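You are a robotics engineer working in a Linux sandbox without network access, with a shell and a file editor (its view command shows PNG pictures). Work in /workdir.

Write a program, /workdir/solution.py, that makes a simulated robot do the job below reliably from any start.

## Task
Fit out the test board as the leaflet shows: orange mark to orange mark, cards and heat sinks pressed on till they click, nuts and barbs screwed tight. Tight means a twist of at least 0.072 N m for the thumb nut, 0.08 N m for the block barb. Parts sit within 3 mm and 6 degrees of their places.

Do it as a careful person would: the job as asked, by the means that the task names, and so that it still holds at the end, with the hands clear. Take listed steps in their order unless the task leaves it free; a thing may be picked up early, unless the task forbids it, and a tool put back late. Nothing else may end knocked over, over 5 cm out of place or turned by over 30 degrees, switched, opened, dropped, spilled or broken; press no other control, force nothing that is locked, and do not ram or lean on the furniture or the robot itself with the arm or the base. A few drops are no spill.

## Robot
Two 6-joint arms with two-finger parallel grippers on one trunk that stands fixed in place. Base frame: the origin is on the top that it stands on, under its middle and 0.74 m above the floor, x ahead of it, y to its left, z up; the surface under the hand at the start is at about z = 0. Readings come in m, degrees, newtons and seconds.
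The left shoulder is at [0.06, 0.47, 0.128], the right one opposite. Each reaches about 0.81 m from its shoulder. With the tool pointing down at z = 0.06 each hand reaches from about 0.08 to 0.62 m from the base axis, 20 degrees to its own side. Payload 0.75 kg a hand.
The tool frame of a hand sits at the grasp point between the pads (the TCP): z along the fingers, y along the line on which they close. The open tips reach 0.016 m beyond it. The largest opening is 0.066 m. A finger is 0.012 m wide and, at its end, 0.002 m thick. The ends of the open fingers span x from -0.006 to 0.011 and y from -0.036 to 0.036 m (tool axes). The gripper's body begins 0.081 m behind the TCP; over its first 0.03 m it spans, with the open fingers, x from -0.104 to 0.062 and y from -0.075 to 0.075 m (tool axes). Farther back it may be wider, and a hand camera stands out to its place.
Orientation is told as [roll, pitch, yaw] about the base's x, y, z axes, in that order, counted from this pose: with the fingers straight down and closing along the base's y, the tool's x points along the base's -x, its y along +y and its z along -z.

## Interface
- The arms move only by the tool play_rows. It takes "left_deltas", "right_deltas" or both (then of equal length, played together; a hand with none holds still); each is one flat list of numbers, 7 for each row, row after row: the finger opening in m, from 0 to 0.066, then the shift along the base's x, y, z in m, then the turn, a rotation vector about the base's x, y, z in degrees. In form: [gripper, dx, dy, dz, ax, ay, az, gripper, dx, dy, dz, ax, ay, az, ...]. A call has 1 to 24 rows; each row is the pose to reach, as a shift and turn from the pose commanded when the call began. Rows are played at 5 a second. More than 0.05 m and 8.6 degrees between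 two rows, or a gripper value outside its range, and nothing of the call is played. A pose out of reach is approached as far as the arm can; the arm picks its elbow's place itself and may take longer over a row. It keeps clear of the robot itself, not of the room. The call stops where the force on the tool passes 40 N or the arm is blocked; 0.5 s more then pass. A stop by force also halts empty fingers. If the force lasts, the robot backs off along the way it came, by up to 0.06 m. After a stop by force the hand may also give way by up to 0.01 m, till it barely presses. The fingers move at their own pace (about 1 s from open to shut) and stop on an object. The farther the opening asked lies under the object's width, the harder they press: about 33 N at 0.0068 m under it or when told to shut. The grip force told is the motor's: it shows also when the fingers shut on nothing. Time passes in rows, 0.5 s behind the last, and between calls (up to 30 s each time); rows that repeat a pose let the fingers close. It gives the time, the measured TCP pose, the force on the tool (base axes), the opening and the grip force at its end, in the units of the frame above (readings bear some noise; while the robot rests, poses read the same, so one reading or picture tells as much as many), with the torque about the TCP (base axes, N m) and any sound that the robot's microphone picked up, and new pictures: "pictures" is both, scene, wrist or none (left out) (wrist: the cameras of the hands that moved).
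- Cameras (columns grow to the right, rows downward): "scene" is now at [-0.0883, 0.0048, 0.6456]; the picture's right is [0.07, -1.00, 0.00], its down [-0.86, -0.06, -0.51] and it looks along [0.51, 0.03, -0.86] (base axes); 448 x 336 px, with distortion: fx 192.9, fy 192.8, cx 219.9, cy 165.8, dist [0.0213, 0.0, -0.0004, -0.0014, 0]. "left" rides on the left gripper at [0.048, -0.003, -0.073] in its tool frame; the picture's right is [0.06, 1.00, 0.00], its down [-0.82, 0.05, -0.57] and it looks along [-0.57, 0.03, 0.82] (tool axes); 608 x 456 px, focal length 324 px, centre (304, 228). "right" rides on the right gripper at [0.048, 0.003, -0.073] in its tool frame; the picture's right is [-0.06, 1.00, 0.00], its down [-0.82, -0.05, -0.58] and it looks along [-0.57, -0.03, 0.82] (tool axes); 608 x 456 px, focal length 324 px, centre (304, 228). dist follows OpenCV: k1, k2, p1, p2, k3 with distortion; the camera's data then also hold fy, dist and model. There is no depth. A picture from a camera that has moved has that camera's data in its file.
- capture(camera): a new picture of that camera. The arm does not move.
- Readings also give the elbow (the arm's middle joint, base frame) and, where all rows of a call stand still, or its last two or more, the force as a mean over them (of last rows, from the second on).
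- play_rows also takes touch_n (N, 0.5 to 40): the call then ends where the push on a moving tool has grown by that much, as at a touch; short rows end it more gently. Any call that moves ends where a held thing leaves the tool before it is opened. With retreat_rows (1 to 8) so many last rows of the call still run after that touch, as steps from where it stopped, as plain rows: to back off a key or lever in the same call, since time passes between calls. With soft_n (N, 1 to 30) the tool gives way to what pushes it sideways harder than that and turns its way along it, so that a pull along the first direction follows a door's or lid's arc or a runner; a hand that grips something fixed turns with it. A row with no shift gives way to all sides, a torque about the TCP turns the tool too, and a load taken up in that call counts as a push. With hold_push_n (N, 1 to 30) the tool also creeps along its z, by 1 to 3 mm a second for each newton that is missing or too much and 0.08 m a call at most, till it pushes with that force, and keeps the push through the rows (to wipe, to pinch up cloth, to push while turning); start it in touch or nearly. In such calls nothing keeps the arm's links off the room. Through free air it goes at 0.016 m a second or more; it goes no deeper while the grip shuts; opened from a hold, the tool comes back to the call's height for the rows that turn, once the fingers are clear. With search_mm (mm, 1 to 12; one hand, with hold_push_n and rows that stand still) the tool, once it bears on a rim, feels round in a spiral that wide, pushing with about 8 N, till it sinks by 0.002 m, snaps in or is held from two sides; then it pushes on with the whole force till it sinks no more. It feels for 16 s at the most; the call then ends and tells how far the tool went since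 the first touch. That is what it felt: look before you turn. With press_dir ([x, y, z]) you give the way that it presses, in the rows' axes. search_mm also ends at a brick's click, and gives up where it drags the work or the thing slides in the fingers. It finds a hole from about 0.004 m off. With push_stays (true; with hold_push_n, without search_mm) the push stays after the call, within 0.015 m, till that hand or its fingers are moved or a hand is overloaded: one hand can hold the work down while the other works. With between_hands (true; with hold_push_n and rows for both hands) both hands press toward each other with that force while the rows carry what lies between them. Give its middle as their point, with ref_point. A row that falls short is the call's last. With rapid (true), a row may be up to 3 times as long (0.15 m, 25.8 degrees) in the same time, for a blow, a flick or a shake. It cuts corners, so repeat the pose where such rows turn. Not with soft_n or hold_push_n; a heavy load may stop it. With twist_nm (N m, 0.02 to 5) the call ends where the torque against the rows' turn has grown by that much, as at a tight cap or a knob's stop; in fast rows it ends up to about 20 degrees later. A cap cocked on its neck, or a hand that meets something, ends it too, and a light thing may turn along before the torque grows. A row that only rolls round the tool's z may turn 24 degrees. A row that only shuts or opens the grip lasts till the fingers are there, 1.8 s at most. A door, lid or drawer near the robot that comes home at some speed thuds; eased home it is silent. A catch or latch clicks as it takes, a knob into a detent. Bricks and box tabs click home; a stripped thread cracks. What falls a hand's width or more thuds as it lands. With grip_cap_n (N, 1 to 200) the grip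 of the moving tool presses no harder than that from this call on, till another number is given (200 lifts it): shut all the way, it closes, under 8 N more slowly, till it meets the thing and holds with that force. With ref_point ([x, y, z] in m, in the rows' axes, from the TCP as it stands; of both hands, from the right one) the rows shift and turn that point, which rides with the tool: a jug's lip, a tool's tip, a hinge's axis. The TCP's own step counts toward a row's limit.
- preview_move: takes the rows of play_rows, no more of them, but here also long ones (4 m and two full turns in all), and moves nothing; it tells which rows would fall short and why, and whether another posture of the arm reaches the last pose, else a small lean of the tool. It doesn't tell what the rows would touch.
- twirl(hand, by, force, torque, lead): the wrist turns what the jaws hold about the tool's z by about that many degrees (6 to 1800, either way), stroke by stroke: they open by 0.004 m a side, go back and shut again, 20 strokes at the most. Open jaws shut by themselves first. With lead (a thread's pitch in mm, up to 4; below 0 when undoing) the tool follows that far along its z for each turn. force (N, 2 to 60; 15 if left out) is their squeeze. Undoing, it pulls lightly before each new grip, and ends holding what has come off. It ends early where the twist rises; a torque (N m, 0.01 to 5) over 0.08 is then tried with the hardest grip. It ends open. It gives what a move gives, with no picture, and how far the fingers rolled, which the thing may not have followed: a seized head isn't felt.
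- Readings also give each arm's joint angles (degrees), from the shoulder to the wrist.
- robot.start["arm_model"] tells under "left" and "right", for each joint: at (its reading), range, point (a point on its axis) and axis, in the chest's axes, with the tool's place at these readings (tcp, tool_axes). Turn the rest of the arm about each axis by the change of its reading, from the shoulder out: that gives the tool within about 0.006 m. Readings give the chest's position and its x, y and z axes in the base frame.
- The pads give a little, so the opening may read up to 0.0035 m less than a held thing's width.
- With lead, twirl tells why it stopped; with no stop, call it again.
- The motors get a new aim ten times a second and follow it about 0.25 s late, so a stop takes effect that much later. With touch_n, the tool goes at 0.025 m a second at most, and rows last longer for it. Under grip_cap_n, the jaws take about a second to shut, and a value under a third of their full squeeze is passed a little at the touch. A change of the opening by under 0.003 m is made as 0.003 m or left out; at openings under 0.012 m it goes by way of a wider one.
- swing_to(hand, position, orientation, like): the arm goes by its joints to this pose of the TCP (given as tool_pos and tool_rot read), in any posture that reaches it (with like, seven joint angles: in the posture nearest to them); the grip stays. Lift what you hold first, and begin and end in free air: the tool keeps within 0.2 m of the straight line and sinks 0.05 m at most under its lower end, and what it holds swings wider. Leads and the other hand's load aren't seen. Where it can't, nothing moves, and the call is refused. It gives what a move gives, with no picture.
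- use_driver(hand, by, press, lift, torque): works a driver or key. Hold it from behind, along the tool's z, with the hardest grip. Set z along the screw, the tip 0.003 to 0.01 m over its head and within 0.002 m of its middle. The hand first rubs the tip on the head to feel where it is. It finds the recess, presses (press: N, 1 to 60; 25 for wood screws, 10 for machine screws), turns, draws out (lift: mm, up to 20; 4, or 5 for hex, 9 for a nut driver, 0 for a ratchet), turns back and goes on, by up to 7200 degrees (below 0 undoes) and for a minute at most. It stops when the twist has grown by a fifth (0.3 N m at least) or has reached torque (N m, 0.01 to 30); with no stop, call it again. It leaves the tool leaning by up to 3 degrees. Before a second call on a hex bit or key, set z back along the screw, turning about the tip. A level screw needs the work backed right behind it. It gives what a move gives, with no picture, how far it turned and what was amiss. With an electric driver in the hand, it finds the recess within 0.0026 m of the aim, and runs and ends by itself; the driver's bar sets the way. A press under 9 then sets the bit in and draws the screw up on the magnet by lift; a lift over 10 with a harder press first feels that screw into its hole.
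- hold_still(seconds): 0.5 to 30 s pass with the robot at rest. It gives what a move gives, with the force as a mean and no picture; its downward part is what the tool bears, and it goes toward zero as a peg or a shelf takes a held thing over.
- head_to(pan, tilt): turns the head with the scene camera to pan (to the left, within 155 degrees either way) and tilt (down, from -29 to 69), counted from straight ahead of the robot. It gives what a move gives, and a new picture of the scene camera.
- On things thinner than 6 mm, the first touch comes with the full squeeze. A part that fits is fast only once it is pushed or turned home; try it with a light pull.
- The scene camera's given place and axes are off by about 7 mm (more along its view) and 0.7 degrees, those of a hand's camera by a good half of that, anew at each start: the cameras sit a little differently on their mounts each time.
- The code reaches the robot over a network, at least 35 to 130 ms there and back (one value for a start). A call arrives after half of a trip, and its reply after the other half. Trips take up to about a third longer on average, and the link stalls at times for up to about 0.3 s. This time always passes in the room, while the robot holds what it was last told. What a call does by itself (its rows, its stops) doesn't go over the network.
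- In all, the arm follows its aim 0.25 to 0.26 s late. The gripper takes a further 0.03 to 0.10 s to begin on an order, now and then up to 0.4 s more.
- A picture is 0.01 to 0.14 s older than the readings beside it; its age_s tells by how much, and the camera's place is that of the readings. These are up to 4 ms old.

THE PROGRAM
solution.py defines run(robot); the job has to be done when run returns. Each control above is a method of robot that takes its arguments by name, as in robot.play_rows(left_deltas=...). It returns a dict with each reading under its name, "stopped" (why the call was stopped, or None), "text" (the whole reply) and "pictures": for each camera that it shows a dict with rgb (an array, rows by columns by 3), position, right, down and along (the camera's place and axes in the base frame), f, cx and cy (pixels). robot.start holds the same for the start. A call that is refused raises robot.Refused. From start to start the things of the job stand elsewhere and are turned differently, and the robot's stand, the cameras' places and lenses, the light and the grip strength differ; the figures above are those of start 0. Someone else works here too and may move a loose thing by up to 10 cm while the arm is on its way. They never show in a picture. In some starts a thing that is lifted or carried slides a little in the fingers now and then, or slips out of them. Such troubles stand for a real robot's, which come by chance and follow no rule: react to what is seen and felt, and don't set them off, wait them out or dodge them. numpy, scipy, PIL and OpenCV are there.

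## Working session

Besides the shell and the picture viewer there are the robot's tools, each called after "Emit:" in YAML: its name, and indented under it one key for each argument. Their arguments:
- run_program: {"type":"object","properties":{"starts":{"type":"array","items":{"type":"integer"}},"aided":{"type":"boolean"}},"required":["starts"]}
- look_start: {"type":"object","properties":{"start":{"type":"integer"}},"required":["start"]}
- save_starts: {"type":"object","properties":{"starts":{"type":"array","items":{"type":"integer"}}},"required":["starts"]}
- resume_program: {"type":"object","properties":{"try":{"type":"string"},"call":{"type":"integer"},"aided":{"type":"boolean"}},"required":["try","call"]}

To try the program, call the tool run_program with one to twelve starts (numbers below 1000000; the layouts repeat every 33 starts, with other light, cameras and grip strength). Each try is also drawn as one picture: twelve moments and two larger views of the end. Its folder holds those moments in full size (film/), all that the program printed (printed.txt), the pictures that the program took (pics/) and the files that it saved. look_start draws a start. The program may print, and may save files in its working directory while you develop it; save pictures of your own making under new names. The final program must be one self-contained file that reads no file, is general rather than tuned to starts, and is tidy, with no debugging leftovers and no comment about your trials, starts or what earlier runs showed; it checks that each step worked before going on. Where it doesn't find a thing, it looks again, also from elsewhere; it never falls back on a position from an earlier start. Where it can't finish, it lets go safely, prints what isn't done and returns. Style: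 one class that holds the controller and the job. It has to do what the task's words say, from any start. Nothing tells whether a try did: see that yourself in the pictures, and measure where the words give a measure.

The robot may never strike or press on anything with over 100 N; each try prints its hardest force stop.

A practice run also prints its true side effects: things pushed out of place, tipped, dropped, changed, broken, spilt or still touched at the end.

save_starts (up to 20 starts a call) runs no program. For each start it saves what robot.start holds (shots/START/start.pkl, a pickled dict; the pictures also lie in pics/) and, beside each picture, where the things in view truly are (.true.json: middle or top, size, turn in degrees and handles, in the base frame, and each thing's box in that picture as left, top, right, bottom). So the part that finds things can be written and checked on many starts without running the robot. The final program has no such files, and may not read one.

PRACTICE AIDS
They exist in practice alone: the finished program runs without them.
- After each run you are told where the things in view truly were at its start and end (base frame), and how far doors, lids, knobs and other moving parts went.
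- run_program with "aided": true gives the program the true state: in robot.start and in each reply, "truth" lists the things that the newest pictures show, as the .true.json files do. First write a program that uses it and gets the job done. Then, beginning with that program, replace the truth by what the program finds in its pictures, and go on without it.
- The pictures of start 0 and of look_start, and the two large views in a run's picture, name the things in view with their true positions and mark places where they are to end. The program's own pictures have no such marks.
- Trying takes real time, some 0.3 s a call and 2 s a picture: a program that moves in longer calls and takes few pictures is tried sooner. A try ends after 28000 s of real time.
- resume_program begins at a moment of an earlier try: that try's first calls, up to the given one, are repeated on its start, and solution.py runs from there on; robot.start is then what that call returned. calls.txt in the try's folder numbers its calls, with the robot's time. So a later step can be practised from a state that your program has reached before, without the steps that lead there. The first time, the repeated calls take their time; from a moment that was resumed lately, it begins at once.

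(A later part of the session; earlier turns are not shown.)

```bash
cd /workdir && wc -l src/*.py && cat src/60_robot.py
```

```text
   241 src/10_geometry.py
   110 src/15_solids.py
    33 src/20_pads.py
   144 src/22_room.py
   166 src/24_parts.py
   112 src/30_camera.py
    95 src/35_fit.py
   235 src/40_search.py
   424 src/60_robot.py
   187 src/70_find.py
    98 src/75_plan.py
   175 src/80_handle.py
   227 src/85_fit.py
  2247 total


# ------------------------------------------------------------------------------------ the job

STAND_OFF, LIFT, STROKE = 35.0, 40.0, 150 * DEG
PLAY = (5.0, 11.0)  # By how much the fingers open beyond a part's width: where it is tight, and elsewhere.
STOP_COST = 3.0


class Setback(Exception):
    """A step did not work out; the text says how."""


class Job:
    """The controller of both arms and the job that they do."""

    def __init__(self, robot):
        self.robot = robot
        self.random = np.random.default_rng(0)
        self.arms = [Record(name=name, shoulder=frame(place), errors=np.zeros(23), doubt=np.diag(ARM_SPREAD ** 2),
                            sightings=[], bias=np.zeros(6), opening=66.0, load=None, stray=np.zeros(6))
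                     for name, place in SHOULDERS.items()]
        self.base, self.parts, self.leaflet = np.eye(4), [], None
        self.fixed, self.maps, self.blanks = None, {}, []
        self.missed_at, self.clicked, self.halt = np.zeros(3), False, None
        self.read(robot.start)

    # -------------------------------------------------------------------------- readings and rows

    def call(self, control, **arguments):
        try:
            reply = getattr(self.robot, control)(**arguments)
        except self.robot.Refused as refusal:
            raise Setback(f'{control} was refused ({refusal})') from None
        self.read(reply)
        self.clicked |= 'snap' in reply['text'] or 'click' in reply['text']
        return reply

    def read(self, reply):
        for arm in self.arms:
            if f'{arm.name}_tool_pos' in reply:
                axes = Rotation.from_euler('xyz', reply[f'{arm.name}_tool_rot'], degrees=True).as_matrix()
                place = 1000 * np.array(reply[f'{arm.name}_tool_pos']) - SHOULDERS[arm.name]
                arm.q = inverse(frame(place, axes) @ DOWN)
                arm.width = 1000 * reply[f'{arm.name}_grip_width']
                arm.squeeze = reply[f'{arm.name}_gripper_force']
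                arm.force = np.array(reply[f'{arm.name}_force'])
                arm.torque = np.array(reply[f'{arm.name}_ft_torque'])
                arm.angles = list(reply[f'{arm.name}_joint angles'])

    def tool(self, arm):
        """Where the tool is, by the arm's model and by what the last picture from near here made of it."""
        return nudged(true_tool(arm, arm.q), arm.stray)

    def play(self, arm, rows, opening=None, touches=False, **options):
        """Plays rows of joint readings to reach. Tells whether the call ran to its end.

        A joint that is to move is led by the dead band of its friction. One that is to stay is aimed at the middle
        of that band, where its motor's jitter does not stir it.
        touches: the tool may be held up short of the last row, and then goes on bearing on what it has met."""
        arm.opening = arm.opening if opening is None else float(np.clip(opening, 0, 66))
        start, anchor, idle, aims = arm.q, arm.q, np.full(6, 2), []
        lead = arm.aim - start - dead_band(start)[0] - arm.bias
        for q in rows:
            middle, half = dead_band(q)
            moving = np.abs(q - anchor) > 0.02 * DEG
            idle = np.where(moving, 0, idle + 1)
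            lead = np.where(moving, np.sign(q - anchor) * half, lead * (touches | (idle < 2)))
            anchor = np.where(moving, q, anchor)
            aims.append(q + middle + arm.bias + lead)
        tools = forward(np.array([arm.aim, *aims]))
        steps, strides = gap(tools[1:], tools[0]), gap(tools[1:], tools[:-1])
        if length(strides[:, :3]).max() > 48 or length(strides[:, 3:]).max() > 8.2 * DEG:
            options['rapid'] = True
        deltas = np.c_[np.full(len(aims), arm.opening / 1000), steps[:, :3] / 1000, steps[:, 3:] / DEG]
        reply = self.call('play_rows', **{f'{arm.name}_deltas': deltas.ravel().tolist()}, pictures='none', **options)
        arm.aim, self.halt = aims[-1], reply['stopped'] or 'out of reach' in reply['text'] and 'a pose is out of reach'
        if self.halt:
            self.anchor(arm)
            return False
        if not touches:
            arm.bias += 0.2 * (anchor != start) * np.clip(rows[-1] - arm.q, -0.5 * DEG, 0.5 * DEG)
        return True

    def anchor(self, arm):
        """Commands the arm's present pose outright, so that the rows' origin is known exactly."""
        arm.aim, arm.adrift = arm.q + dead_band(arm.q)[0], True
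        tool = frame(SHOULDERS[arm.name]) @ forward(arm.aim) @ DOWN
        self.call('swing_to', hand=arm.name, position=(tool[:3, 3] / 1000).tolist(), like=arm.angles,
                  orientation=Rotation.from_matrix(tool[:3, :3]).as_euler('xyz', degrees=True).tolist())
        arm.adrift = False

    def follow(self, arm, way, speed=60.0, opening=None, rest=0, **options):
        """Moves along a way of joint readings at up to speed mm a row, easing off at its end."""
        way = np.vstack([arm.q, way])
        tools = forward(way)
        steps = gap(tools[1:], tools[:-1])
        cost = np.maximum(length(steps[:, :3]) / speed, length(steps[:, 3:]) / (min(speed / 3.5, 19) * DEG))
        clock = np.r_[0, np.cumsum(cost + 1e-9)]
        times = np.linspace(0, clock[-1], int(np.ceil(clock[-1] + 0.3)) + 1)[1:]
        if clock[-1] * speed > 40:
            times = np.r_[times[:-1] * (1 - 0.2 / len(times)), clock[-1] - 0.2 * times[0], clock[-1]]
        rows = np.stack([np.interp(np.r_[times, [clock[-1]] * rest], clock, joint) for joint in way.T], -1)
        return all(self.play(arm, part, opening, **options) for part in np.array_split(rows, -(-len(rows) // 24)))

    def straight_way(self, arm, start, goal):
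        step = gap(goal, start)
        count = int(max(length(step[:3]) / 6, length(step[3:]) / (4 * DEG))) + 2
        return joints_for(arm, nudged(start, np.linspace(0, 1, count)[1:, None] * step - arm.stray))

    def arc_way(self, start, goal):
        a, b = to_cylinder(start), to_cylinder(goal)
        count = int(np.max(np.abs(b - a) / (1.5 * DEG, 12, 12, 4 * DEG, 4 * DEG, 6 * DEG))) + 2
        return from_cylinder(np.linspace(a, b, count)[1:])

    def slide(self, arm, *goals, speed=20.0, **options):
        """Takes the tool straight to each of the goals in turn."""
        way = [self.straight_way(arm, start, goal) for start, goal in zip((self.tool(arm), *goals), goals)]
        if not self.follow(arm, np.vstack(way), speed, **options):
            raise Setback(self.halt)

    def settle(self, arm, goal, point, leeway, tries=5):
        """Brings a point that rides on the tool (a frame in its axes) to where it is with the tool at the goal.

        leeway: how far it may stay off, along and about the three axes. Each try stirs as few joints as it can."""
        for _ in range(tries):
            place = self.tool(arm) @ point
            miss = gap(goal @ point, place) / leeway
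            if length(miss) < 1:
                return
            base = shoulder_frame(arm)
            slopes = np.kron(np.eye(2), base[:3, :3]) @ jacobian(
                arm.q + joint_errors(arm, arm.q), (invert(base) @ place)[:3, 3]) / leeway[:, None]
            choices = slopes * grid(*[(0, 1)] * 6)[1:, None]
            steps = np.linalg.pinv(choices) @ miss
            left = ((miss - steps @ slopes.T) ** 2).sum(1) + 0.4 * ((choices * JITTER) ** 2).sum((1, 2))
            if not self.play(arm, [arm.q + np.clip(steps[np.argmin(left)], -2 * DEG, 2 * DEG)] * 3):
                raise Setback(self.halt)

    def set_fingers(self, arm, opening, **options):
        return self.play(arm, [arm.q], opening, True, **options)

    def relax(self, arm):
        """Takes the push off the tool."""
        self.play(arm, [arm.q] * 2)

    # -------------------------------------------------------------------------- room to move

    def furnish(self, floor=0, slack=0):
        """Maps what stands fixed. floor: the height of what may lie unseen; slack: the doubt in the arms' places."""
        self.fixed, self.maps = np.zeros(MAP_SHAPE, np.int16), {}
        for model, T in self.furniture():
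            heap(self.fixed, model, T)
        self.fixed = cv2.dilate(np.maximum(self.fixed, 10 * floor), np.ones((2 * slack + 1,) * 2, np.uint8)) + 10 * slack

    def furniture(self):
        return [(BOARD, UPRIGHT), (STORES, UPRIGHT), (ROOM, UPRIGHT), (MAST, self.base),
                *[(ARM_FOOT, arm.shoulder) for arm in self.arms],
                (LEAFLET_ROOM, UPRIGHT) if self.leaflet is None else (LEAFLET, self.leaflet)]

    def resting(self, ignored=None):
        return [(part.kind.model, part.pose) for part in self.parts
                if part is not ignored and all(part is not arm.load for arm in self.arms)]

    def heights(self, ignored=None):
        """The height maps, one for each margin, of all that stands fixed and of the parts at rest."""
        bodies = self.resting(ignored)
        key = b''.join(T.tobytes() for _, T in bodies)
        if key not in self.maps:
            heights = self.fixed.copy()
            for model, T in bodies:
                heap(heights, model, T)
            self.maps = dict([*self.maps.items()][-1:] + [(key, with_margins(heights))])
        return self.maps[key]

    def other(self, arm):
        return self.arms[arm is self.arms[0]]

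    def free_arms(self):
        return [arm for arm in self.arms if arm.load is None]

    def bodies(self, arm, q=None, opening=None):
        upper, fore, tool = true_links(arm, arm.q if q is None else q)
        return hand_bodies(tool, arm.width if opening is None else opening) + [(FORE, fore), (UPPER, upper)]

    def is_free(self, arm, q, level=0, opening=None, ignored=None, alone=False):
        """Whether the arm is in range and clear at each row of q, by the margin of that level at least.

        From level 1 on, what the hand holds counts too. alone: as if the other arm were not there."""
        free = within_range(arm, q)
        free[free] = off_own_body(arm, q[free])
        points, least = hand_points(arm.width if opening is None else opening)
        if arm.load is not None and arm.load is not ignored:
            held = carry(arm.grip, arm.load.kind.outline)
            points, least = np.vstack([points, held]), np.r_[least, np.full(len(held), -1)]
        maps, count, other = self.heights(ignored), len(points), self.other(arm)
        neighbours = self.bodies(other)
        if other.load is not None and other.load is not ignored:
            neighbours.append((other.load.kind.model, self.tool(other) @ other.grip))
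        for rows in np.array_split(np.flatnonzero(free), free.sum() // 600 + 1) if free.any() else ():
            upper, fore, tool = np.float32(true_links(arm, q[rows]))
            wanted = np.broadcast_to(level, len(q))[rows, None]
            places = np.hstack([carry(T, np.float32(own))
                                for T, own in ((tool, points), (fore, FORE_POINTS), (upper, UPPER_POINTS))])
            levels = np.hstack([np.maximum(wanted, least), np.tile(np.clip(wanted, 2, 3), places.shape[1] - count)])
            hit = 10 * places[..., 2] < maps.take(levels * maps[0].size + cell_of(places))
            hit[:, :count] &= (wanted > 0) | (least >= 0)
            clear = ~hit.any(1)
            if not alone:
                clear[clear] = ~touching(places[clear], np.take(MARGINS, np.maximum(levels[clear], 2)), neighbours).any(1)
            free[rows] = clear
        return free

    def route(self, arm, goal, tries=120):
        """A clear way of joint readings to the goal, or None. The margins grow with the distance from its ends."""
        ends = np.array([to_cylinder(arm.q), to_cylinder(goal)])
        tools = true_tool(arm, np.array([arm.q, goal]))
        for k in range(tries):
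            size = min(k / 40, 1) * self.random.uniform(0.3, 1)
            bends = ends + size * (self.random.normal(size=(2, 6)) * (0.25, 70, 50, 0.2, 0.2, 0.5) + (0, -30, 170, 0, 0, 0))
            bends[:, 3:5] += size * self.random.random() * ((0, np.pi) - ends[:, 3:5])
            bends[:, 1] = np.minimum(bends[:, 1], np.sqrt(np.maximum(600 ** 2 - bends[:, 2] ** 2, 0)))
            stops = [arm.q, *(from_cylinder(bends) if k else []), goal]
            way = np.vstack([self.arc_way(a, b) for a, b in zip(stops, stops[1:])])
            marks = carry(true_tool(arm, way), HAND_MARKS)[:, None] - carry(tools, HAND_MARKS)
            away = length(marks).mean(-1)
            level = np.minimum(np.digitize(away.min(1), (12, 28, 55, 100)), 4 - 3 * k // tries)
            excused = (away[:, 0] < 8) | ((away[:, 0] < 40) & ~within_range(arm, way) & within_range(arm, way, -3 * DEG))
            if (self.is_free(arm, way, level) | excused).all():
                return way
        return None

    def travel(self, arm, goal, **options):
        """Goes to the joint readings by a clear way; the other arm makes room if it has to."""
        other = self.other(arm)
        if arm.adrift:
            self.anchor(arm)
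        if other.load is None and length(true_tool(arm, goal)[:2, 3] - self.tool(other)[:2, 3]) < 380:
            self.park(other)
        way, arm.stray = self.route(arm, goal), np.zeros(6)
        if way is None and other.load is None and self.park(other):
            way = self.route(arm, goal)
        if way is None:
            raise Setback(f'no clear way for the {arm.name} arm')
        if not self.follow(arm, way, 50 if arm.load is None else 36, **options):
            raise Setback(self.halt)

    def parking(self, arm, outward):
        side = 1 if arm.name == 'left' else -1
        return from_cylinder(np.array([side * outward * DEG, 230, 300, 0, np.pi, 0]))

    def park(self, arm):
        """Takes the arm out of the other's way. Tells whether it moved."""
        places = np.array([self.parking(arm, outward) for outward in (25, 15, 5, -5)])
        if np.abs(places - arm.q).max(1).min() < 5 * DEG and self.is_free(arm, arm.q[None], 3)[0]:
            return False
        for goal in places[self.is_free(arm, places, 3)]:
            way = self.route(arm, goal)
            if way is not None:
                return self.follow(arm, way, 50)
        return False

    # -------------------------------------------------------------------------- pictures and calibration

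    def shoot(self, camera):
        picture = self.call('capture', camera=camera)['pictures'][camera]
        pose = facing(picture['along'], picture['down'], 1000 * np.array(picture['position']))
        return Record(rgb=np.ascontiguousarray(picture['rgb'], np.uint8), pose=pose, f=picture['f'],
                      centre=np.array([picture['cx'], picture['cy']]) - 0.5)

    def look(self, arm):
        """A picture of the hand's camera. Where it shows the board, the arm's model learns from it."""
        view = self.shoot(arm.name)
        view.arm, view.width, view.cover = arm, arm.width, self.bodies(self.other(arm))
        view.q = inverse(frame(-np.array(SHOULDERS[arm.name])) @ view.pose @ invert(MOUNTS[arm.name]))
        view.pose, slope = camera_model(arm, view.q)
        spread = np.sqrt(np.diag(slope @ arm.doubt @ slope.T))
        slack = float(np.clip(np.ceil(3 * (length(spread[:2]) + 250 * length(spread[3:]))), 7, 60))
        pixels, depth = project(view, np.c_[PADS, np.full(len(PADS), BOARD_TOP)])
        seen = ((pixels > 0) & (pixels < view.rgb.shape[1::-1])).all(1) & (depth > 0) & (depth < 380)
        view.fix, guess = None, view.pose
        for _ in range(0 if seen.sum() < 25 else 1 if slack < 12 else 7):
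            view.fix = view.fix or locate_by_pads(view, slack)
            view.pose = nudged(guess, slope @ np.linalg.cholesky(arm.doubt) @ self.random.normal(size=23))
        if view.fix:
            arm.sightings.append((view.q, view.fix[0], np.linalg.inv(view.fix[1] + doubt_of(0.15, 0.03))))
            refit_arm(arm)
        self.place_view(view)
        arm.stray = gap(view.tool, true_tool(arm, view.q))
        return view

    def place_view(self, view):
        """Sets where a picture was taken, by the arm's model and by the pads that it shows."""
        view.pose = camera_model(view.arm, view.q)[0]
        if view.fix:
            own, model = np.linalg.inv(view.fix[1]), np.linalg.inv(doubt_of(0.3, 0.06))
            view.pose = nudged(view.pose, np.linalg.solve(own + model, own @ gap(view.fix[0], view.pose)))
        view.tool = view.pose @ invert(mount_frame(view.arm))
        view.blockers = hand_bodies(view.tool, view.width)[:2] + self.bodies(view.arm, view.q)[3:] + view.cover
        return view

    def set_base(self, base):
        for arm in self.arms:
            shoulder = base @ frame(SHOULDERS[arm.name])
            if arm.sightings:
                arm.errors[10:13] -= gap(shoulder, arm.shoulder)[:3]
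            arm.shoulder = shoulder
        self.base = base

    def find_board(self):
        """Sets the world frame roughly, by the green board in the scene camera's picture."""
        for arm in self.arms:
            self.anchor(arm)
            self.follow(arm, self.arc_way(arm.q, self.parking(arm, 0)), 50)
        for pan in (0, 20, -20):
            self.call('head_to', pan=pan, tilt=58)
            view = self.shoot('scene')
            top = from_above(view, view.rgb, (50, -350), (110, 190), 4, BOARD_TOP)
            green = cv2.morphologyEx(is_green(top).astype(np.uint8), cv2.MORPH_OPEN, np.ones((2, 2)))
            green = cv2.morphologyEx(green, cv2.MORPH_CLOSE, np.ones((7, 7)))
            share = cv2.blur(green.astype(np.float32), (61, 57), borderType=cv2.BORDER_CONSTANT)
            if share.max() > 0.35:
                middle = np.argwhere(share > 0.97 * share.max()).mean(0) * 4 + (50, -350)
                return self.set_base(frame((32 - middle[0], -middle[1], 0)))
        raise Setback('the board is not in sight')

    def camera_at(self, arm, spots, slant, distances, count, row=110):
        """Joint readings of random views that show the spots above the fingers, from up to that slant."""
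        draw = self.random.uniform
        sight = unit(np.c_[draw(-slant, slant, (count, 2)), -np.ones(count)])
        eyes = facing(sight, about(Z, draw(-np.pi, np.pi, count))[:, :3, 1], spots - draw(*distances, (count, 1)) * sight)
        mount = mount_frame(arm)
        return joints_for(arm, eyes @ invert(facing(mount[:3, :3] @ (0, row - 228, 324), Y, mount[:3, 3])))

    def visit(self, arm, q):
        """The picture from there, or None if no way leads there."""
        try:
            self.travel(arm, q, rest=2)
        except Setback:
            return None
        if arm.width < 64:
            self.set_fingers(arm, 66)
        return self.look(arm)

    def calibrate(self, arm):
        """Looks at the board from the places that tell most about the arm's errors. Gives the pictures."""
        spots = np.c_[self.random.uniform((-30, -80), (80, 80), (2500, 2)), np.full(2500, BOARD_TOP)]
        q = self.camera_at(arm, spots, 0.9, (215, 310), 2500, 120)
        q = q[within_range(arm, q, 4 * DEG) & self.is_free(arm, q, 2)][:150]
        slopes = np.array([camera_model(arm, row)[1] for row in q]) / np.r_[[0.3] * 3, [0.06 * DEG] * 3][:, None]
        views = []
        while len(arm.sightings) < 8:
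            if len(views) > 20 or not len(q):
                raise Setback(f'the {arm.name} camera cannot make out the board')
            gain = np.linalg.slogdet(np.eye(6) + slopes @ arm.doubt @ slopes.transpose(0, 2, 1))[1]
            best = np.argmax(gain - 0.5 * np.abs(q - arm.q).max(1))
            views.append(self.visit(arm, q[best]))
            q, slopes = np.delete(q, best, 0), np.delete(slopes, best, 0)
        self.set_base(frame(arm.errors[10:13] * (1, 1, 0)) @ self.base)
        self.park(arm)
        self.find_fingers(arm)
        return [view for view in views if view]

    def find_fingers(self, arm):
        """Learns where the camera sits on the hand, from the fingers' outlines at three openings."""
        mount, sights = mount_frame(arm), []
        for opening in (20, 42, 66):
            self.follow(arm, [arm.q], opening=opening, rest=3)
            view = self.shoot(arm.name)
            view.pose = mount
            sights += [(build(placed(frame(side * arm.width / 2 * Y), FINGER_LINES[side].pieces)), view, ())
                       for side in (-1, 1)]
        fits = [fit_edges(sights, frame(dz * Z), doubt_of((0.6, 0.6, 3), (0.2, 0.2, 1)), UPRIGHT, (6, 3, 2))
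                for dz in (-4, 0, 4)]
        tool, doubt, share = max(fits, key=lambda fit: fit[2])
        lever = np.eye(6)
        lever[:3, 3:] = np.cross(np.eye(3), mount[:3, 3]).T
        if share > 0.25:
            weight = np.linalg.inv(lever @ (doubt + doubt_of(0.25, 0.25)) @ lever.T)
            arm.sightings.append((None, invert(tool) @ mount, weight))
            refit_arm(arm)
        return tool, share

    def shown(self, view, spots, heights):
        """Which spots on the table a picture shows from near enough and past all that stands in the way."""
        rays = view.pose[:3, 3] - spots
        seen = (length(rays) < 430) & (rays[:, 2] > 0.62 * length(rays)) & (project(view, spots)[1] > 0)
        pixels = np.clip(project(view, spots)[0], 0, np.array(view.open.shape[::-1]) - 1).astype(int)
        seen &= view.open[pixels[:, 1], pixels[:, 0]]
        line = spots[seen] + rays[seen] * np.array([0.03, 0.06, 0.12, 0.2, 0.35, 0.6])[:, None, None]
        seen[seen] = (line[..., 2] > height_at(heights, line)).all(0)
        return seen

    def survey(self, views, region, times):
        """Adds pictures till all of the region has been seen that many times, as far as the arms get to see it."""
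        heights, spots = self.ground(), grid(*[np.arange(low, high, 22) for low, high in region.T])
        spots = np.c_[spots, height_at(heights, spots) + 6]
        spots = spots[spots[:, 2] < 36]

        def tally(view):
            view.open = ~outline_mask(view, view.blockers, 10)
            view.open[:10] = view.open[380:] = view.open[:, :10] = view.open[:, -10:] = False
            return self.shown(view, spots, heights)

        counts = sum(map(tally, views), np.zeros(len(spots)))
        for arm in sorted(self.free_arms(), key=lambda arm: not views or views[-1].arm is not arm):
            q = self.camera_at(arm, self.random.choice(spots, 2500), 0.45, (270, 330), 2500, 100)
            q = q[within_range(arm, q, 2 * DEG) & self.is_free(arm, q, 3, 66, alone=True)][:300]
            mount = mount_frame(arm)
            blank = Record(rgb=np.zeros((456, 608)), f=324.0, centre=np.array([304, 228]), pose=mount,
                           blockers=hand_bodies(UPRIGHT, 66)[:2])
            tally(blank)
            sights = np.array([self.shown(Record(**{**vars(blank), 'pose': pose}), spots, heights)
                               for pose in true_tool(arm, q) @ mount]).reshape(len(q), len(spots))
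            own = length(spots - arm.shoulder[:3, 3]) < length(spots - self.other(arm).shoulder[:3, 3]) + 60
            while len(q):
                gains = sights @ (np.maximum(times - counts, 0) ** 2 * own) / times
                best = np.argmax(gains * (1 - 0.08 * np.abs(q - arm.q).max(1)))
                if gains[best] < 0.006 * len(spots) + 1:
                    break
                view, sights[best] = self.visit(arm, q[best]), False
                if view:
                    views.append(view)
                    counts += tally(view)
```

```bash
cd /workdir && cat src/75_plan.py src/80_handle.py
```

```text
    # -------------------------------------------------------------------------- choosing grasps

    def reach_costs(self, arm, tools, widths, part, rise):
        """What it costs to have the hand at each of the tool frames around the part; infinite where it can't.

        The hand must also get to stand back from there, and to rise by that much."""
        shape, tools = tools.shape[:-2], tools.reshape(-1, 4, 4)
        widths, q = np.broadcast_to(widths, shape).ravel(), joints_for(arm, tools)
        rows = np.flatnonzero(within_range(arm, q, 2 * DEG) & (carry(tools, PALM.corners)[..., 2].min(1) > 5))
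        for away in (backed(tools, STAND_OFF), raised(tools, rise)):
            rows = rows[within_range(arm, joints_for(arm, away[rows]), 1.5 * DEG)] if len(rows) else rows
        costs = np.full(len(q), np.inf)
        for width in np.unique(widths[rows]):
            own = rows[widths[rows] == width]
            for play, cost in ((PLAY[0], 0.6), (PLAY[1], 0.0)):
                own = own[self.is_free(arm, q[own], 0, min(width + play, 66), part, alone=True)]
                costs[own] = cost
        slack = np.abs(q[:, None] - JOINT_RANGE[arm.name]).min(1) / np.radians([15, 15, 25, 20, 15, 40])
        return (costs + 0.4 * (np.maximum(1 - slack, 0) ** 2).sum(1)).reshape(shape)

    def grasp_costs(self, part, poses, rise):
        """The costs of all grasps at each of the part's poses (arms x poses x grasps)."""
        kind = part.kind
        return kind.cost + np.array([self.reach_costs(arm, poses[:, None] @ kind.grasps, kind.width, part, rise)
                                     for arm in self.arms])

    def free_seats(self, kind):
        taken = [part.seat for part in self.parts if part.kind is kind]
        return [seat for seat in range(len(kind.seats)) if seat not in taken]

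    def table_places(self, part, count):
        """Poses in which the part can be put down on the bare table, half of them within reach of both arms."""
        kind, heights = part.kind, self.heights(part)[0]
        room = cv2.distanceTransform(np.uint8(heights <= heights.min()), cv2.DIST_L2, 3)
        spots = np.c_[self.random.uniform(*TABLE, (20000, 2)), np.zeros(20000)]
        spots = spots[room.take(cell_of(spots)) > kind.radius + 12]
        shared = np.max([length(spots - arm.shoulder[:3, 3]) for arm in self.arms], 0)
        spots = np.vstack([spots[np.argsort(shared)[:6 * count:12]], spots[length(spots) < 420][:count // 2]])
        rests = kind.rests[self.random.choice(len(kind.rests), len(spots)) * (self.random.random(len(spots)) < 0.4)]
        poses = frame(spots) @ about(Z, self.random.uniform(0, 2 * np.pi, len(spots))) @ rests
        return raised(poses, -carry(poses, kind.model.corners)[..., 2:].min(1))

    def meeting_places(self, count):
        """Poses in the air between the arms at which one can hand a part to the other."""
        spots = carry(self.base, self.random.uniform((190, -70, 170), (400, 70, 330), (count, 3)))
        return frame(spots, Rotation.from_quat(self.random.normal(size=(count, 4))).as_matrix())

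    def hands_agree(self, kind, first, width):
        """Which of a kind's grasps leave room for another hand that holds the part with the first."""
        bodies = hand_bodies(first, width + PLAY[1])
        points = np.array([hand_points(width + PLAY[1])[0] for width in kind.width])
        places = points @ np.swapaxes(kind.grasps[:, :3, :3], 1, 2) + kind.grasps[:, None, :3, 3]
        return ~touching(places, 6 + 6 * (points[..., 2] < -40), bodies).any(1)

    def plan(self, part, thorough, aside=False):
        """What it costs to get the part fitted from each grasp of each arm, and from each stop on the way.

        thorough: with stops at all. aside: the part is to be put down on the table in any case."""
        kind = part.kind
        seats = (kind.seats[self.free_seats(kind), None] @ spins_of(kind)[:kind.folds or 1]).reshape(-1, 4, 4)
        final = np.where(kind.fits, self.grasp_costs(part, seats, kind.entry + 25).min(1), np.inf)
        plan = Record(held=final, aside=aside, table=np.zeros((0, 4, 4)), air=np.zeros((0, 4, 4)))
        if not (thorough or aside):
            return plan
        plan.table = self.table_places(part, 160)
        on_table = self.grasp_costs(part, plan.table, LIFT)
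        if kind.radius > 50:
            plan.air = self.meeting_places(900)
            in_air = self.grasp_costs(part, plan.air, 0)
            clash = np.where([self.hands_agree(kind, *grasp) for grasp in zip(kind.grasps, kind.width)], 0, np.inf)
        for _ in range(3):
            plan.from_table = STOP_COST + (on_table + plan.held[:, None]).min((0, 2))
            held = (on_table + plan.from_table[:, None]).min(1)
            if len(plan.air):
                plan.from_air = STOP_COST + in_air + plan.held[:, None]
                onward = np.array([(plan.from_air[::-1] + row).min(2) for row in clash]).transpose(1, 2, 0)
                held = np.minimum(held, (in_air + onward).min(1))
            plan.held = np.minimum(final, held)
        if aside:
            plan.from_table, plan.air = np.minimum(plan.from_table, 20), plan.air[:0]
            plan.held = (on_table + plan.from_table[:, None]).min(1)
        return plan

    def choose_grasp(self, part, plan):
        """The cost, the arm and the number of the best grasp of a resting part."""
        costs = self.grasp_costs(part, part.pose[None], LIFT)[:, 0] + plan.held
        costs += self.random.uniform(0, 0.02 + 0.5 * part.failures, costs.shape)
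        side, grasp = np.unravel_index(np.argmin(costs), costs.shape)
        return costs[side, grasp], self.arms[side], grasp

    def best_grasp(self, part, aside):
        for thorough in (False, True):
            plan = self.plan(part, thorough, aside)
            cost, arm, grasp = self.choose_grasp(part, plan)
            if cost < STOP_COST or aside:
                break
        return cost, arm, grasp, plan

    # -------------------------------------------------------------------------- taking and putting down

    def opening_at(self, arm, tool, width, part):
        """How far the fingers can open around a part, with the tool there."""
        wide = min(width + PLAY[1], 66)
        roomy = self.is_free(arm, joints_for(arm, tool)[None], 0, wide, part, alone=True)[0]
        return wide if roomy else min(width + PLAY[0], 66)

    def holds(self, arm):
        return arm.load is not None and -4 < arm.width - arm.load.kind.width[arm.grasp] < 2.5

    def holder(self, part):
        return next((arm for arm in self.arms if arm.load is part), None)

    def held_pose(self, arm):
        return self.tool(arm) @ arm.grip

    def shut(self, arm, squeeze):
        self.set_fingers(arm, 0, grip_cap_n=squeeze)
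        self.play(arm, [arm.q], touches=True)

    def take(self, arm, part, grasp):
        """Takes a part from where it rests, or from the other hand."""
        kind, width, giver = part.kind, part.kind.width[grasp], self.other(arm)
        tool = part.pose @ kind.grasps[grasp]
        opening = self.opening_at(arm, tool, width, part)
        self.set_fingers(arm, opening, grip_cap_n=200)
        self.travel(arm, joints_for(arm, backed(tool, STAND_OFF)), rest=2)
        view = self.look(arm)
        doubt = doubt_along(view.pose[:3, 3] - part.seen[:3, 3], 0.25, 1, 30 / kind.radius)
        seen, _, share = fit_edges(self.sights_of(part, [view]), part.seen, doubt, reaches=(6, 3, 2, 2))
        self.note('stand-off', part, gap(seen, part.seen), share)
        if share < 0.5 * part.share:
            raise Setback(f'the {kind.name} is not where it was')
        tool = frame((seen[:3, 3] - part.seen[:3, 3]) * (1, 1, giver.load is part)) @ tool
        self.slide(arm, backed(tool, 0.8 * STAND_OFF), backed(tool, 4), speed=12, rest=2)
        self.slide(arm, tool, speed=4, rest=2)
        self.note('arrived', part, gap(tool, self.tool(arm)))
        if length(gap(tool, self.tool(arm))[:3]) > 5:
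            raise Setback(f'the fingers do not get around the {kind.name}')
        self.settle(arm, tool, frame(TIP * Z), np.r_[1.1, 1.1, min(kind.half[2] / 5, 1), [2 * DEG] * 3], 6)
        miss = gap(invert(self.tool(arm)) @ tool, UPRIGHT) * (1, 0, 1, 0, 1, 0)
        self.note('settled', part, gap(tool, self.tool(arm)))
        self.shut(arm, kind.squeeze)
        arm.load, arm.grasp, arm.grip, arm.share = part, grasp, nudged(UPRIGHT, miss) @ invert(kind.grasps[grasp]), 0
        self.note('closed', part, arm.width - width, arm.squeeze)
        if not self.holds(arm):
            arm.load = None
            self.set_fingers(arm, opening)
            raise Setback(f'the fingers missed the {kind.name}')
        if giver.load is part:
            self.let_go(giver)
        else:
            self.slide(arm, raised(self.tool(arm), LIFT), speed=8, rest=2)
        self.check_grip(arm)

    def check_grip(self, arm, beside=None):
        """Takes a picture, and finds where the part lies in the hand. beside: a picture of it by the other hand."""
        view = self.look(arm)
        if not self.holds(arm):
            raise Setback(f'the {arm.load.kind.name} has slipped out')
        grip, share = self.grip_in(arm, view, beside)
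        self.note('grip', arm.load, gap(grip, arm.grip), share, gap(grip, invert(arm.load.kind.grasps[arm.grasp])))
        arm.grip, arm.share = grip, share

    def grip_in(self, arm, own, beside):
        """The held part's frame in the tool's, and how well the pictures bear it out. It may have slid or swung."""
        kind, width, back = arm.load.kind, arm.load.kind.width[arm.grasp], invert(own.tool)
        views = [Record(rgb=view.rgb, f=view.f, centre=view.centre, pose=back @ view.pose,
                        blockers=[(model, back @ T) for model, T in view.blockers + self.furniture()[:1]])
                 for view in (own, beside) if view]
        views[0].blockers[:2] = hand_bodies(UPRIGHT, width)[:2]

        def score(poses, fine):
            edges, tints = likeness(kind.model, poses, views, fine)
            return edges + 0.5 * tints

        def fitted(start, doubt):
            grip, _, share = fit_edges([(kind.model, view, view.blockers) for view in views], start, doubt)
            return Record(grip=grip, share=share, value=share + score(grip[None], 1)[0])

        down, roll = -back[:3, 2] * (1, 0, 1), 18 * (not kind.fits[arm.grasp] and kind.radius > 50)
        loose = doubt_of(1.5, 3) if beside else doubt_along(views[0].pose[:3, 3] - arm.grip[:3, 3], 0.25, 0.7, (1, 2, 1))
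        stayed = fitted(arm.grip, loose if beside or not arm.share else doubt_along(down, 1, 0.3, (1, 2, 1)))
        spread = np.r_[np.array([1, 0.3, 1]) * (2.5 if beside or roll else 0.7), np.radians([1 + roll, 9, 1 + roll / 4])]
        draws = self.random.normal(size=(4000 + 1000 * roll, 7))
        pads = frame((PAD_MIDDLE, 0, TIP - 5))
        poses = nudged(pads, draws[:, :6] * spread + (1.5 + 3 * draws[:, 6:]) * np.r_[down, 0, 0, 0]) @ invert(pads) @ arm.grip
        poses = climb(score, poses[np.argsort(-score(poses, 0))[:10]], 0.3 * spread, self.random)[0]
        moved = max((fitted(pose, loose) for pose in poses[:5]), key=lambda fit: fit.value)
        self.note('  other', None, gap(moved.grip, stayed.grip), moved.value, stayed.value)
        best = moved if moved.value > stayed.value + (0.03 if beside else 0.15) else stayed
        return best.grip, best.share

    def let_go(self, arm):
        """Opens the fingers and draws the hand back."""
        self.relax(arm)
        part, tool = arm.load, self.tool(arm)
        opening = self.opening_at(arm, tool, part.kind.width[arm.grasp], part)
        part.pose, arm.load = self.held_pose(arm), None
        self.set_fingers(arm, opening)
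        self.relax(arm)
        self.slide(arm, backed(tool, STAND_OFF), speed=10, rest=2)

    def put_down(self, arm, pose):
        part = arm.load
        self.travel(arm, joints_for(arm, raised(pose, LIFT) @ invert(arm.grip)), rest=2)
        self.check_grip(arm)
        tool = pose @ invert(arm.grip)
        self.slide(arm, raised(tool, 15), raised(tool, 4), speed=12, rest=2)
        self.slide(arm, raised(tool, -2.5), speed=3, rest=2, touches=True)
        self.note('put', part, gap(self.held_pose(arm), pose))
        self.let_go(arm)
        part.pose = pose

    def hand_over(self, arm, plan, costs):
        """Passes the part to the other hand at the best meeting place (costs: places x its grasps) that suits both."""
        part, taker, now = arm.load, self.other(arm), arm.q
        for place, grasp in np.transpose(np.unravel_index(np.argsort(costs, None)[:200], costs.shape)):
            if not np.isfinite(costs[place, grasp]):
                break
            given, taken = plan.air[place] @ invert(arm.grip), plan.air[place] @ part.kind.grasps[grasp]
            clear = True
            for arm.q in joints_for(arm, np.array([backed(given, STAND_OFF), given])):
                clear &= self.is_free(taker, joints_for(taker, np.array([taken, backed(taken, STAND_OFF)])), 0,
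                                      part.kind.width[grasp] + PLAY[1], part).all()
            goal, arm.q = arm.q, now
            if clear:
                self.travel(arm, goal, rest=2)
                self.check_grip(arm)
                part.pose = part.seen = self.held_pose(arm)
                part.share = 0.4
                return self.take(taker, part, grasp)
        raise Setback(f'the hands cannot pass the {part.kind.name}')

    def move_on(self, arm, plan):
        """Takes the held part to its seat if the grip allows that, else to the best stop on the way there."""
        part, kind, side = arm.load, arm.load.kind, int(arm is self.arms[1])
        width, seats = kind.width[arm.grasp], self.free_seats(kind)
        poses = kind.seats[seats, None] @ spins_of(kind)
        costs = self.reach_costs(arm, poses @ invert(arm.grip), width, part, kind.entry + 25)
        if kind.way == 'screw':
            costs += np.abs(joints_for(arm, poses @ invert(arm.grip))[..., 5] + 0.9 * STROKE)
        if kind.fits[arm.grasp] and np.isfinite(costs).any() and not plan.aside:
            seat, spin = np.unravel_index(np.argmin(costs), costs.shape)
            return self.fit(arm, seats[seat], poses[seat, spin])
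        plan = plan if len(plan.table) else self.plan(part, True)
        on_table = self.reach_costs(arm, plan.table @ invert(arm.grip), width, part, LIFT) + np.minimum(plan.from_table, 20)
        if len(plan.air):
            in_air = self.reach_costs(arm, plan.air @ invert(arm.grip), width, part, 0)[:, None] + plan.from_air[1 - side]
            in_air[:, ~self.hands_agree(kind, invert(arm.grip), width)] = np.inf
            if in_air.min() < on_table.min():
                return self.hand_over(arm, plan, in_air)
        if not np.isfinite(on_table).any():
            raise Setback(f'there is no place for the {kind.name}')
        return self.put_down(arm, plan.table[np.argmin(on_table)])

    def pick_up(self, part, aside):
        """Takes a resting part in the way that gets it fitted best. Gives the plan for that, or None if there is no way."""
        kind, place = part.kind, part.pose[:3, 3]
        cost, arm, grasp, plan = self.best_grasp(part, aside)
        near = joints_for(arm, part.pose @ kind.grasps[grasp]) if np.isfinite(cost) else None
        if not self.examine(part, self.nearest_arms(place) if near is None else [arm, self.other(arm)], near):
            self.note('not found', part)
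            self.parts, self.missed_at = [other for other in self.parts if other is not part], place
            raise Setback(f'the {kind.name} is not where it was')
        if part.kind is not kind:
            raise Setback(f'that is a {part.kind.name}, not a {kind.name}')
        cost, arm, grasp, plan = self.best_grasp(part, aside)
        self.note('examined', part, part.share, gap(part.seen, part.pose), cost, arm.name, grasp)
        if not np.isfinite(cost):
            return None
        self.take(arm, part, grasp)
        return plan
```

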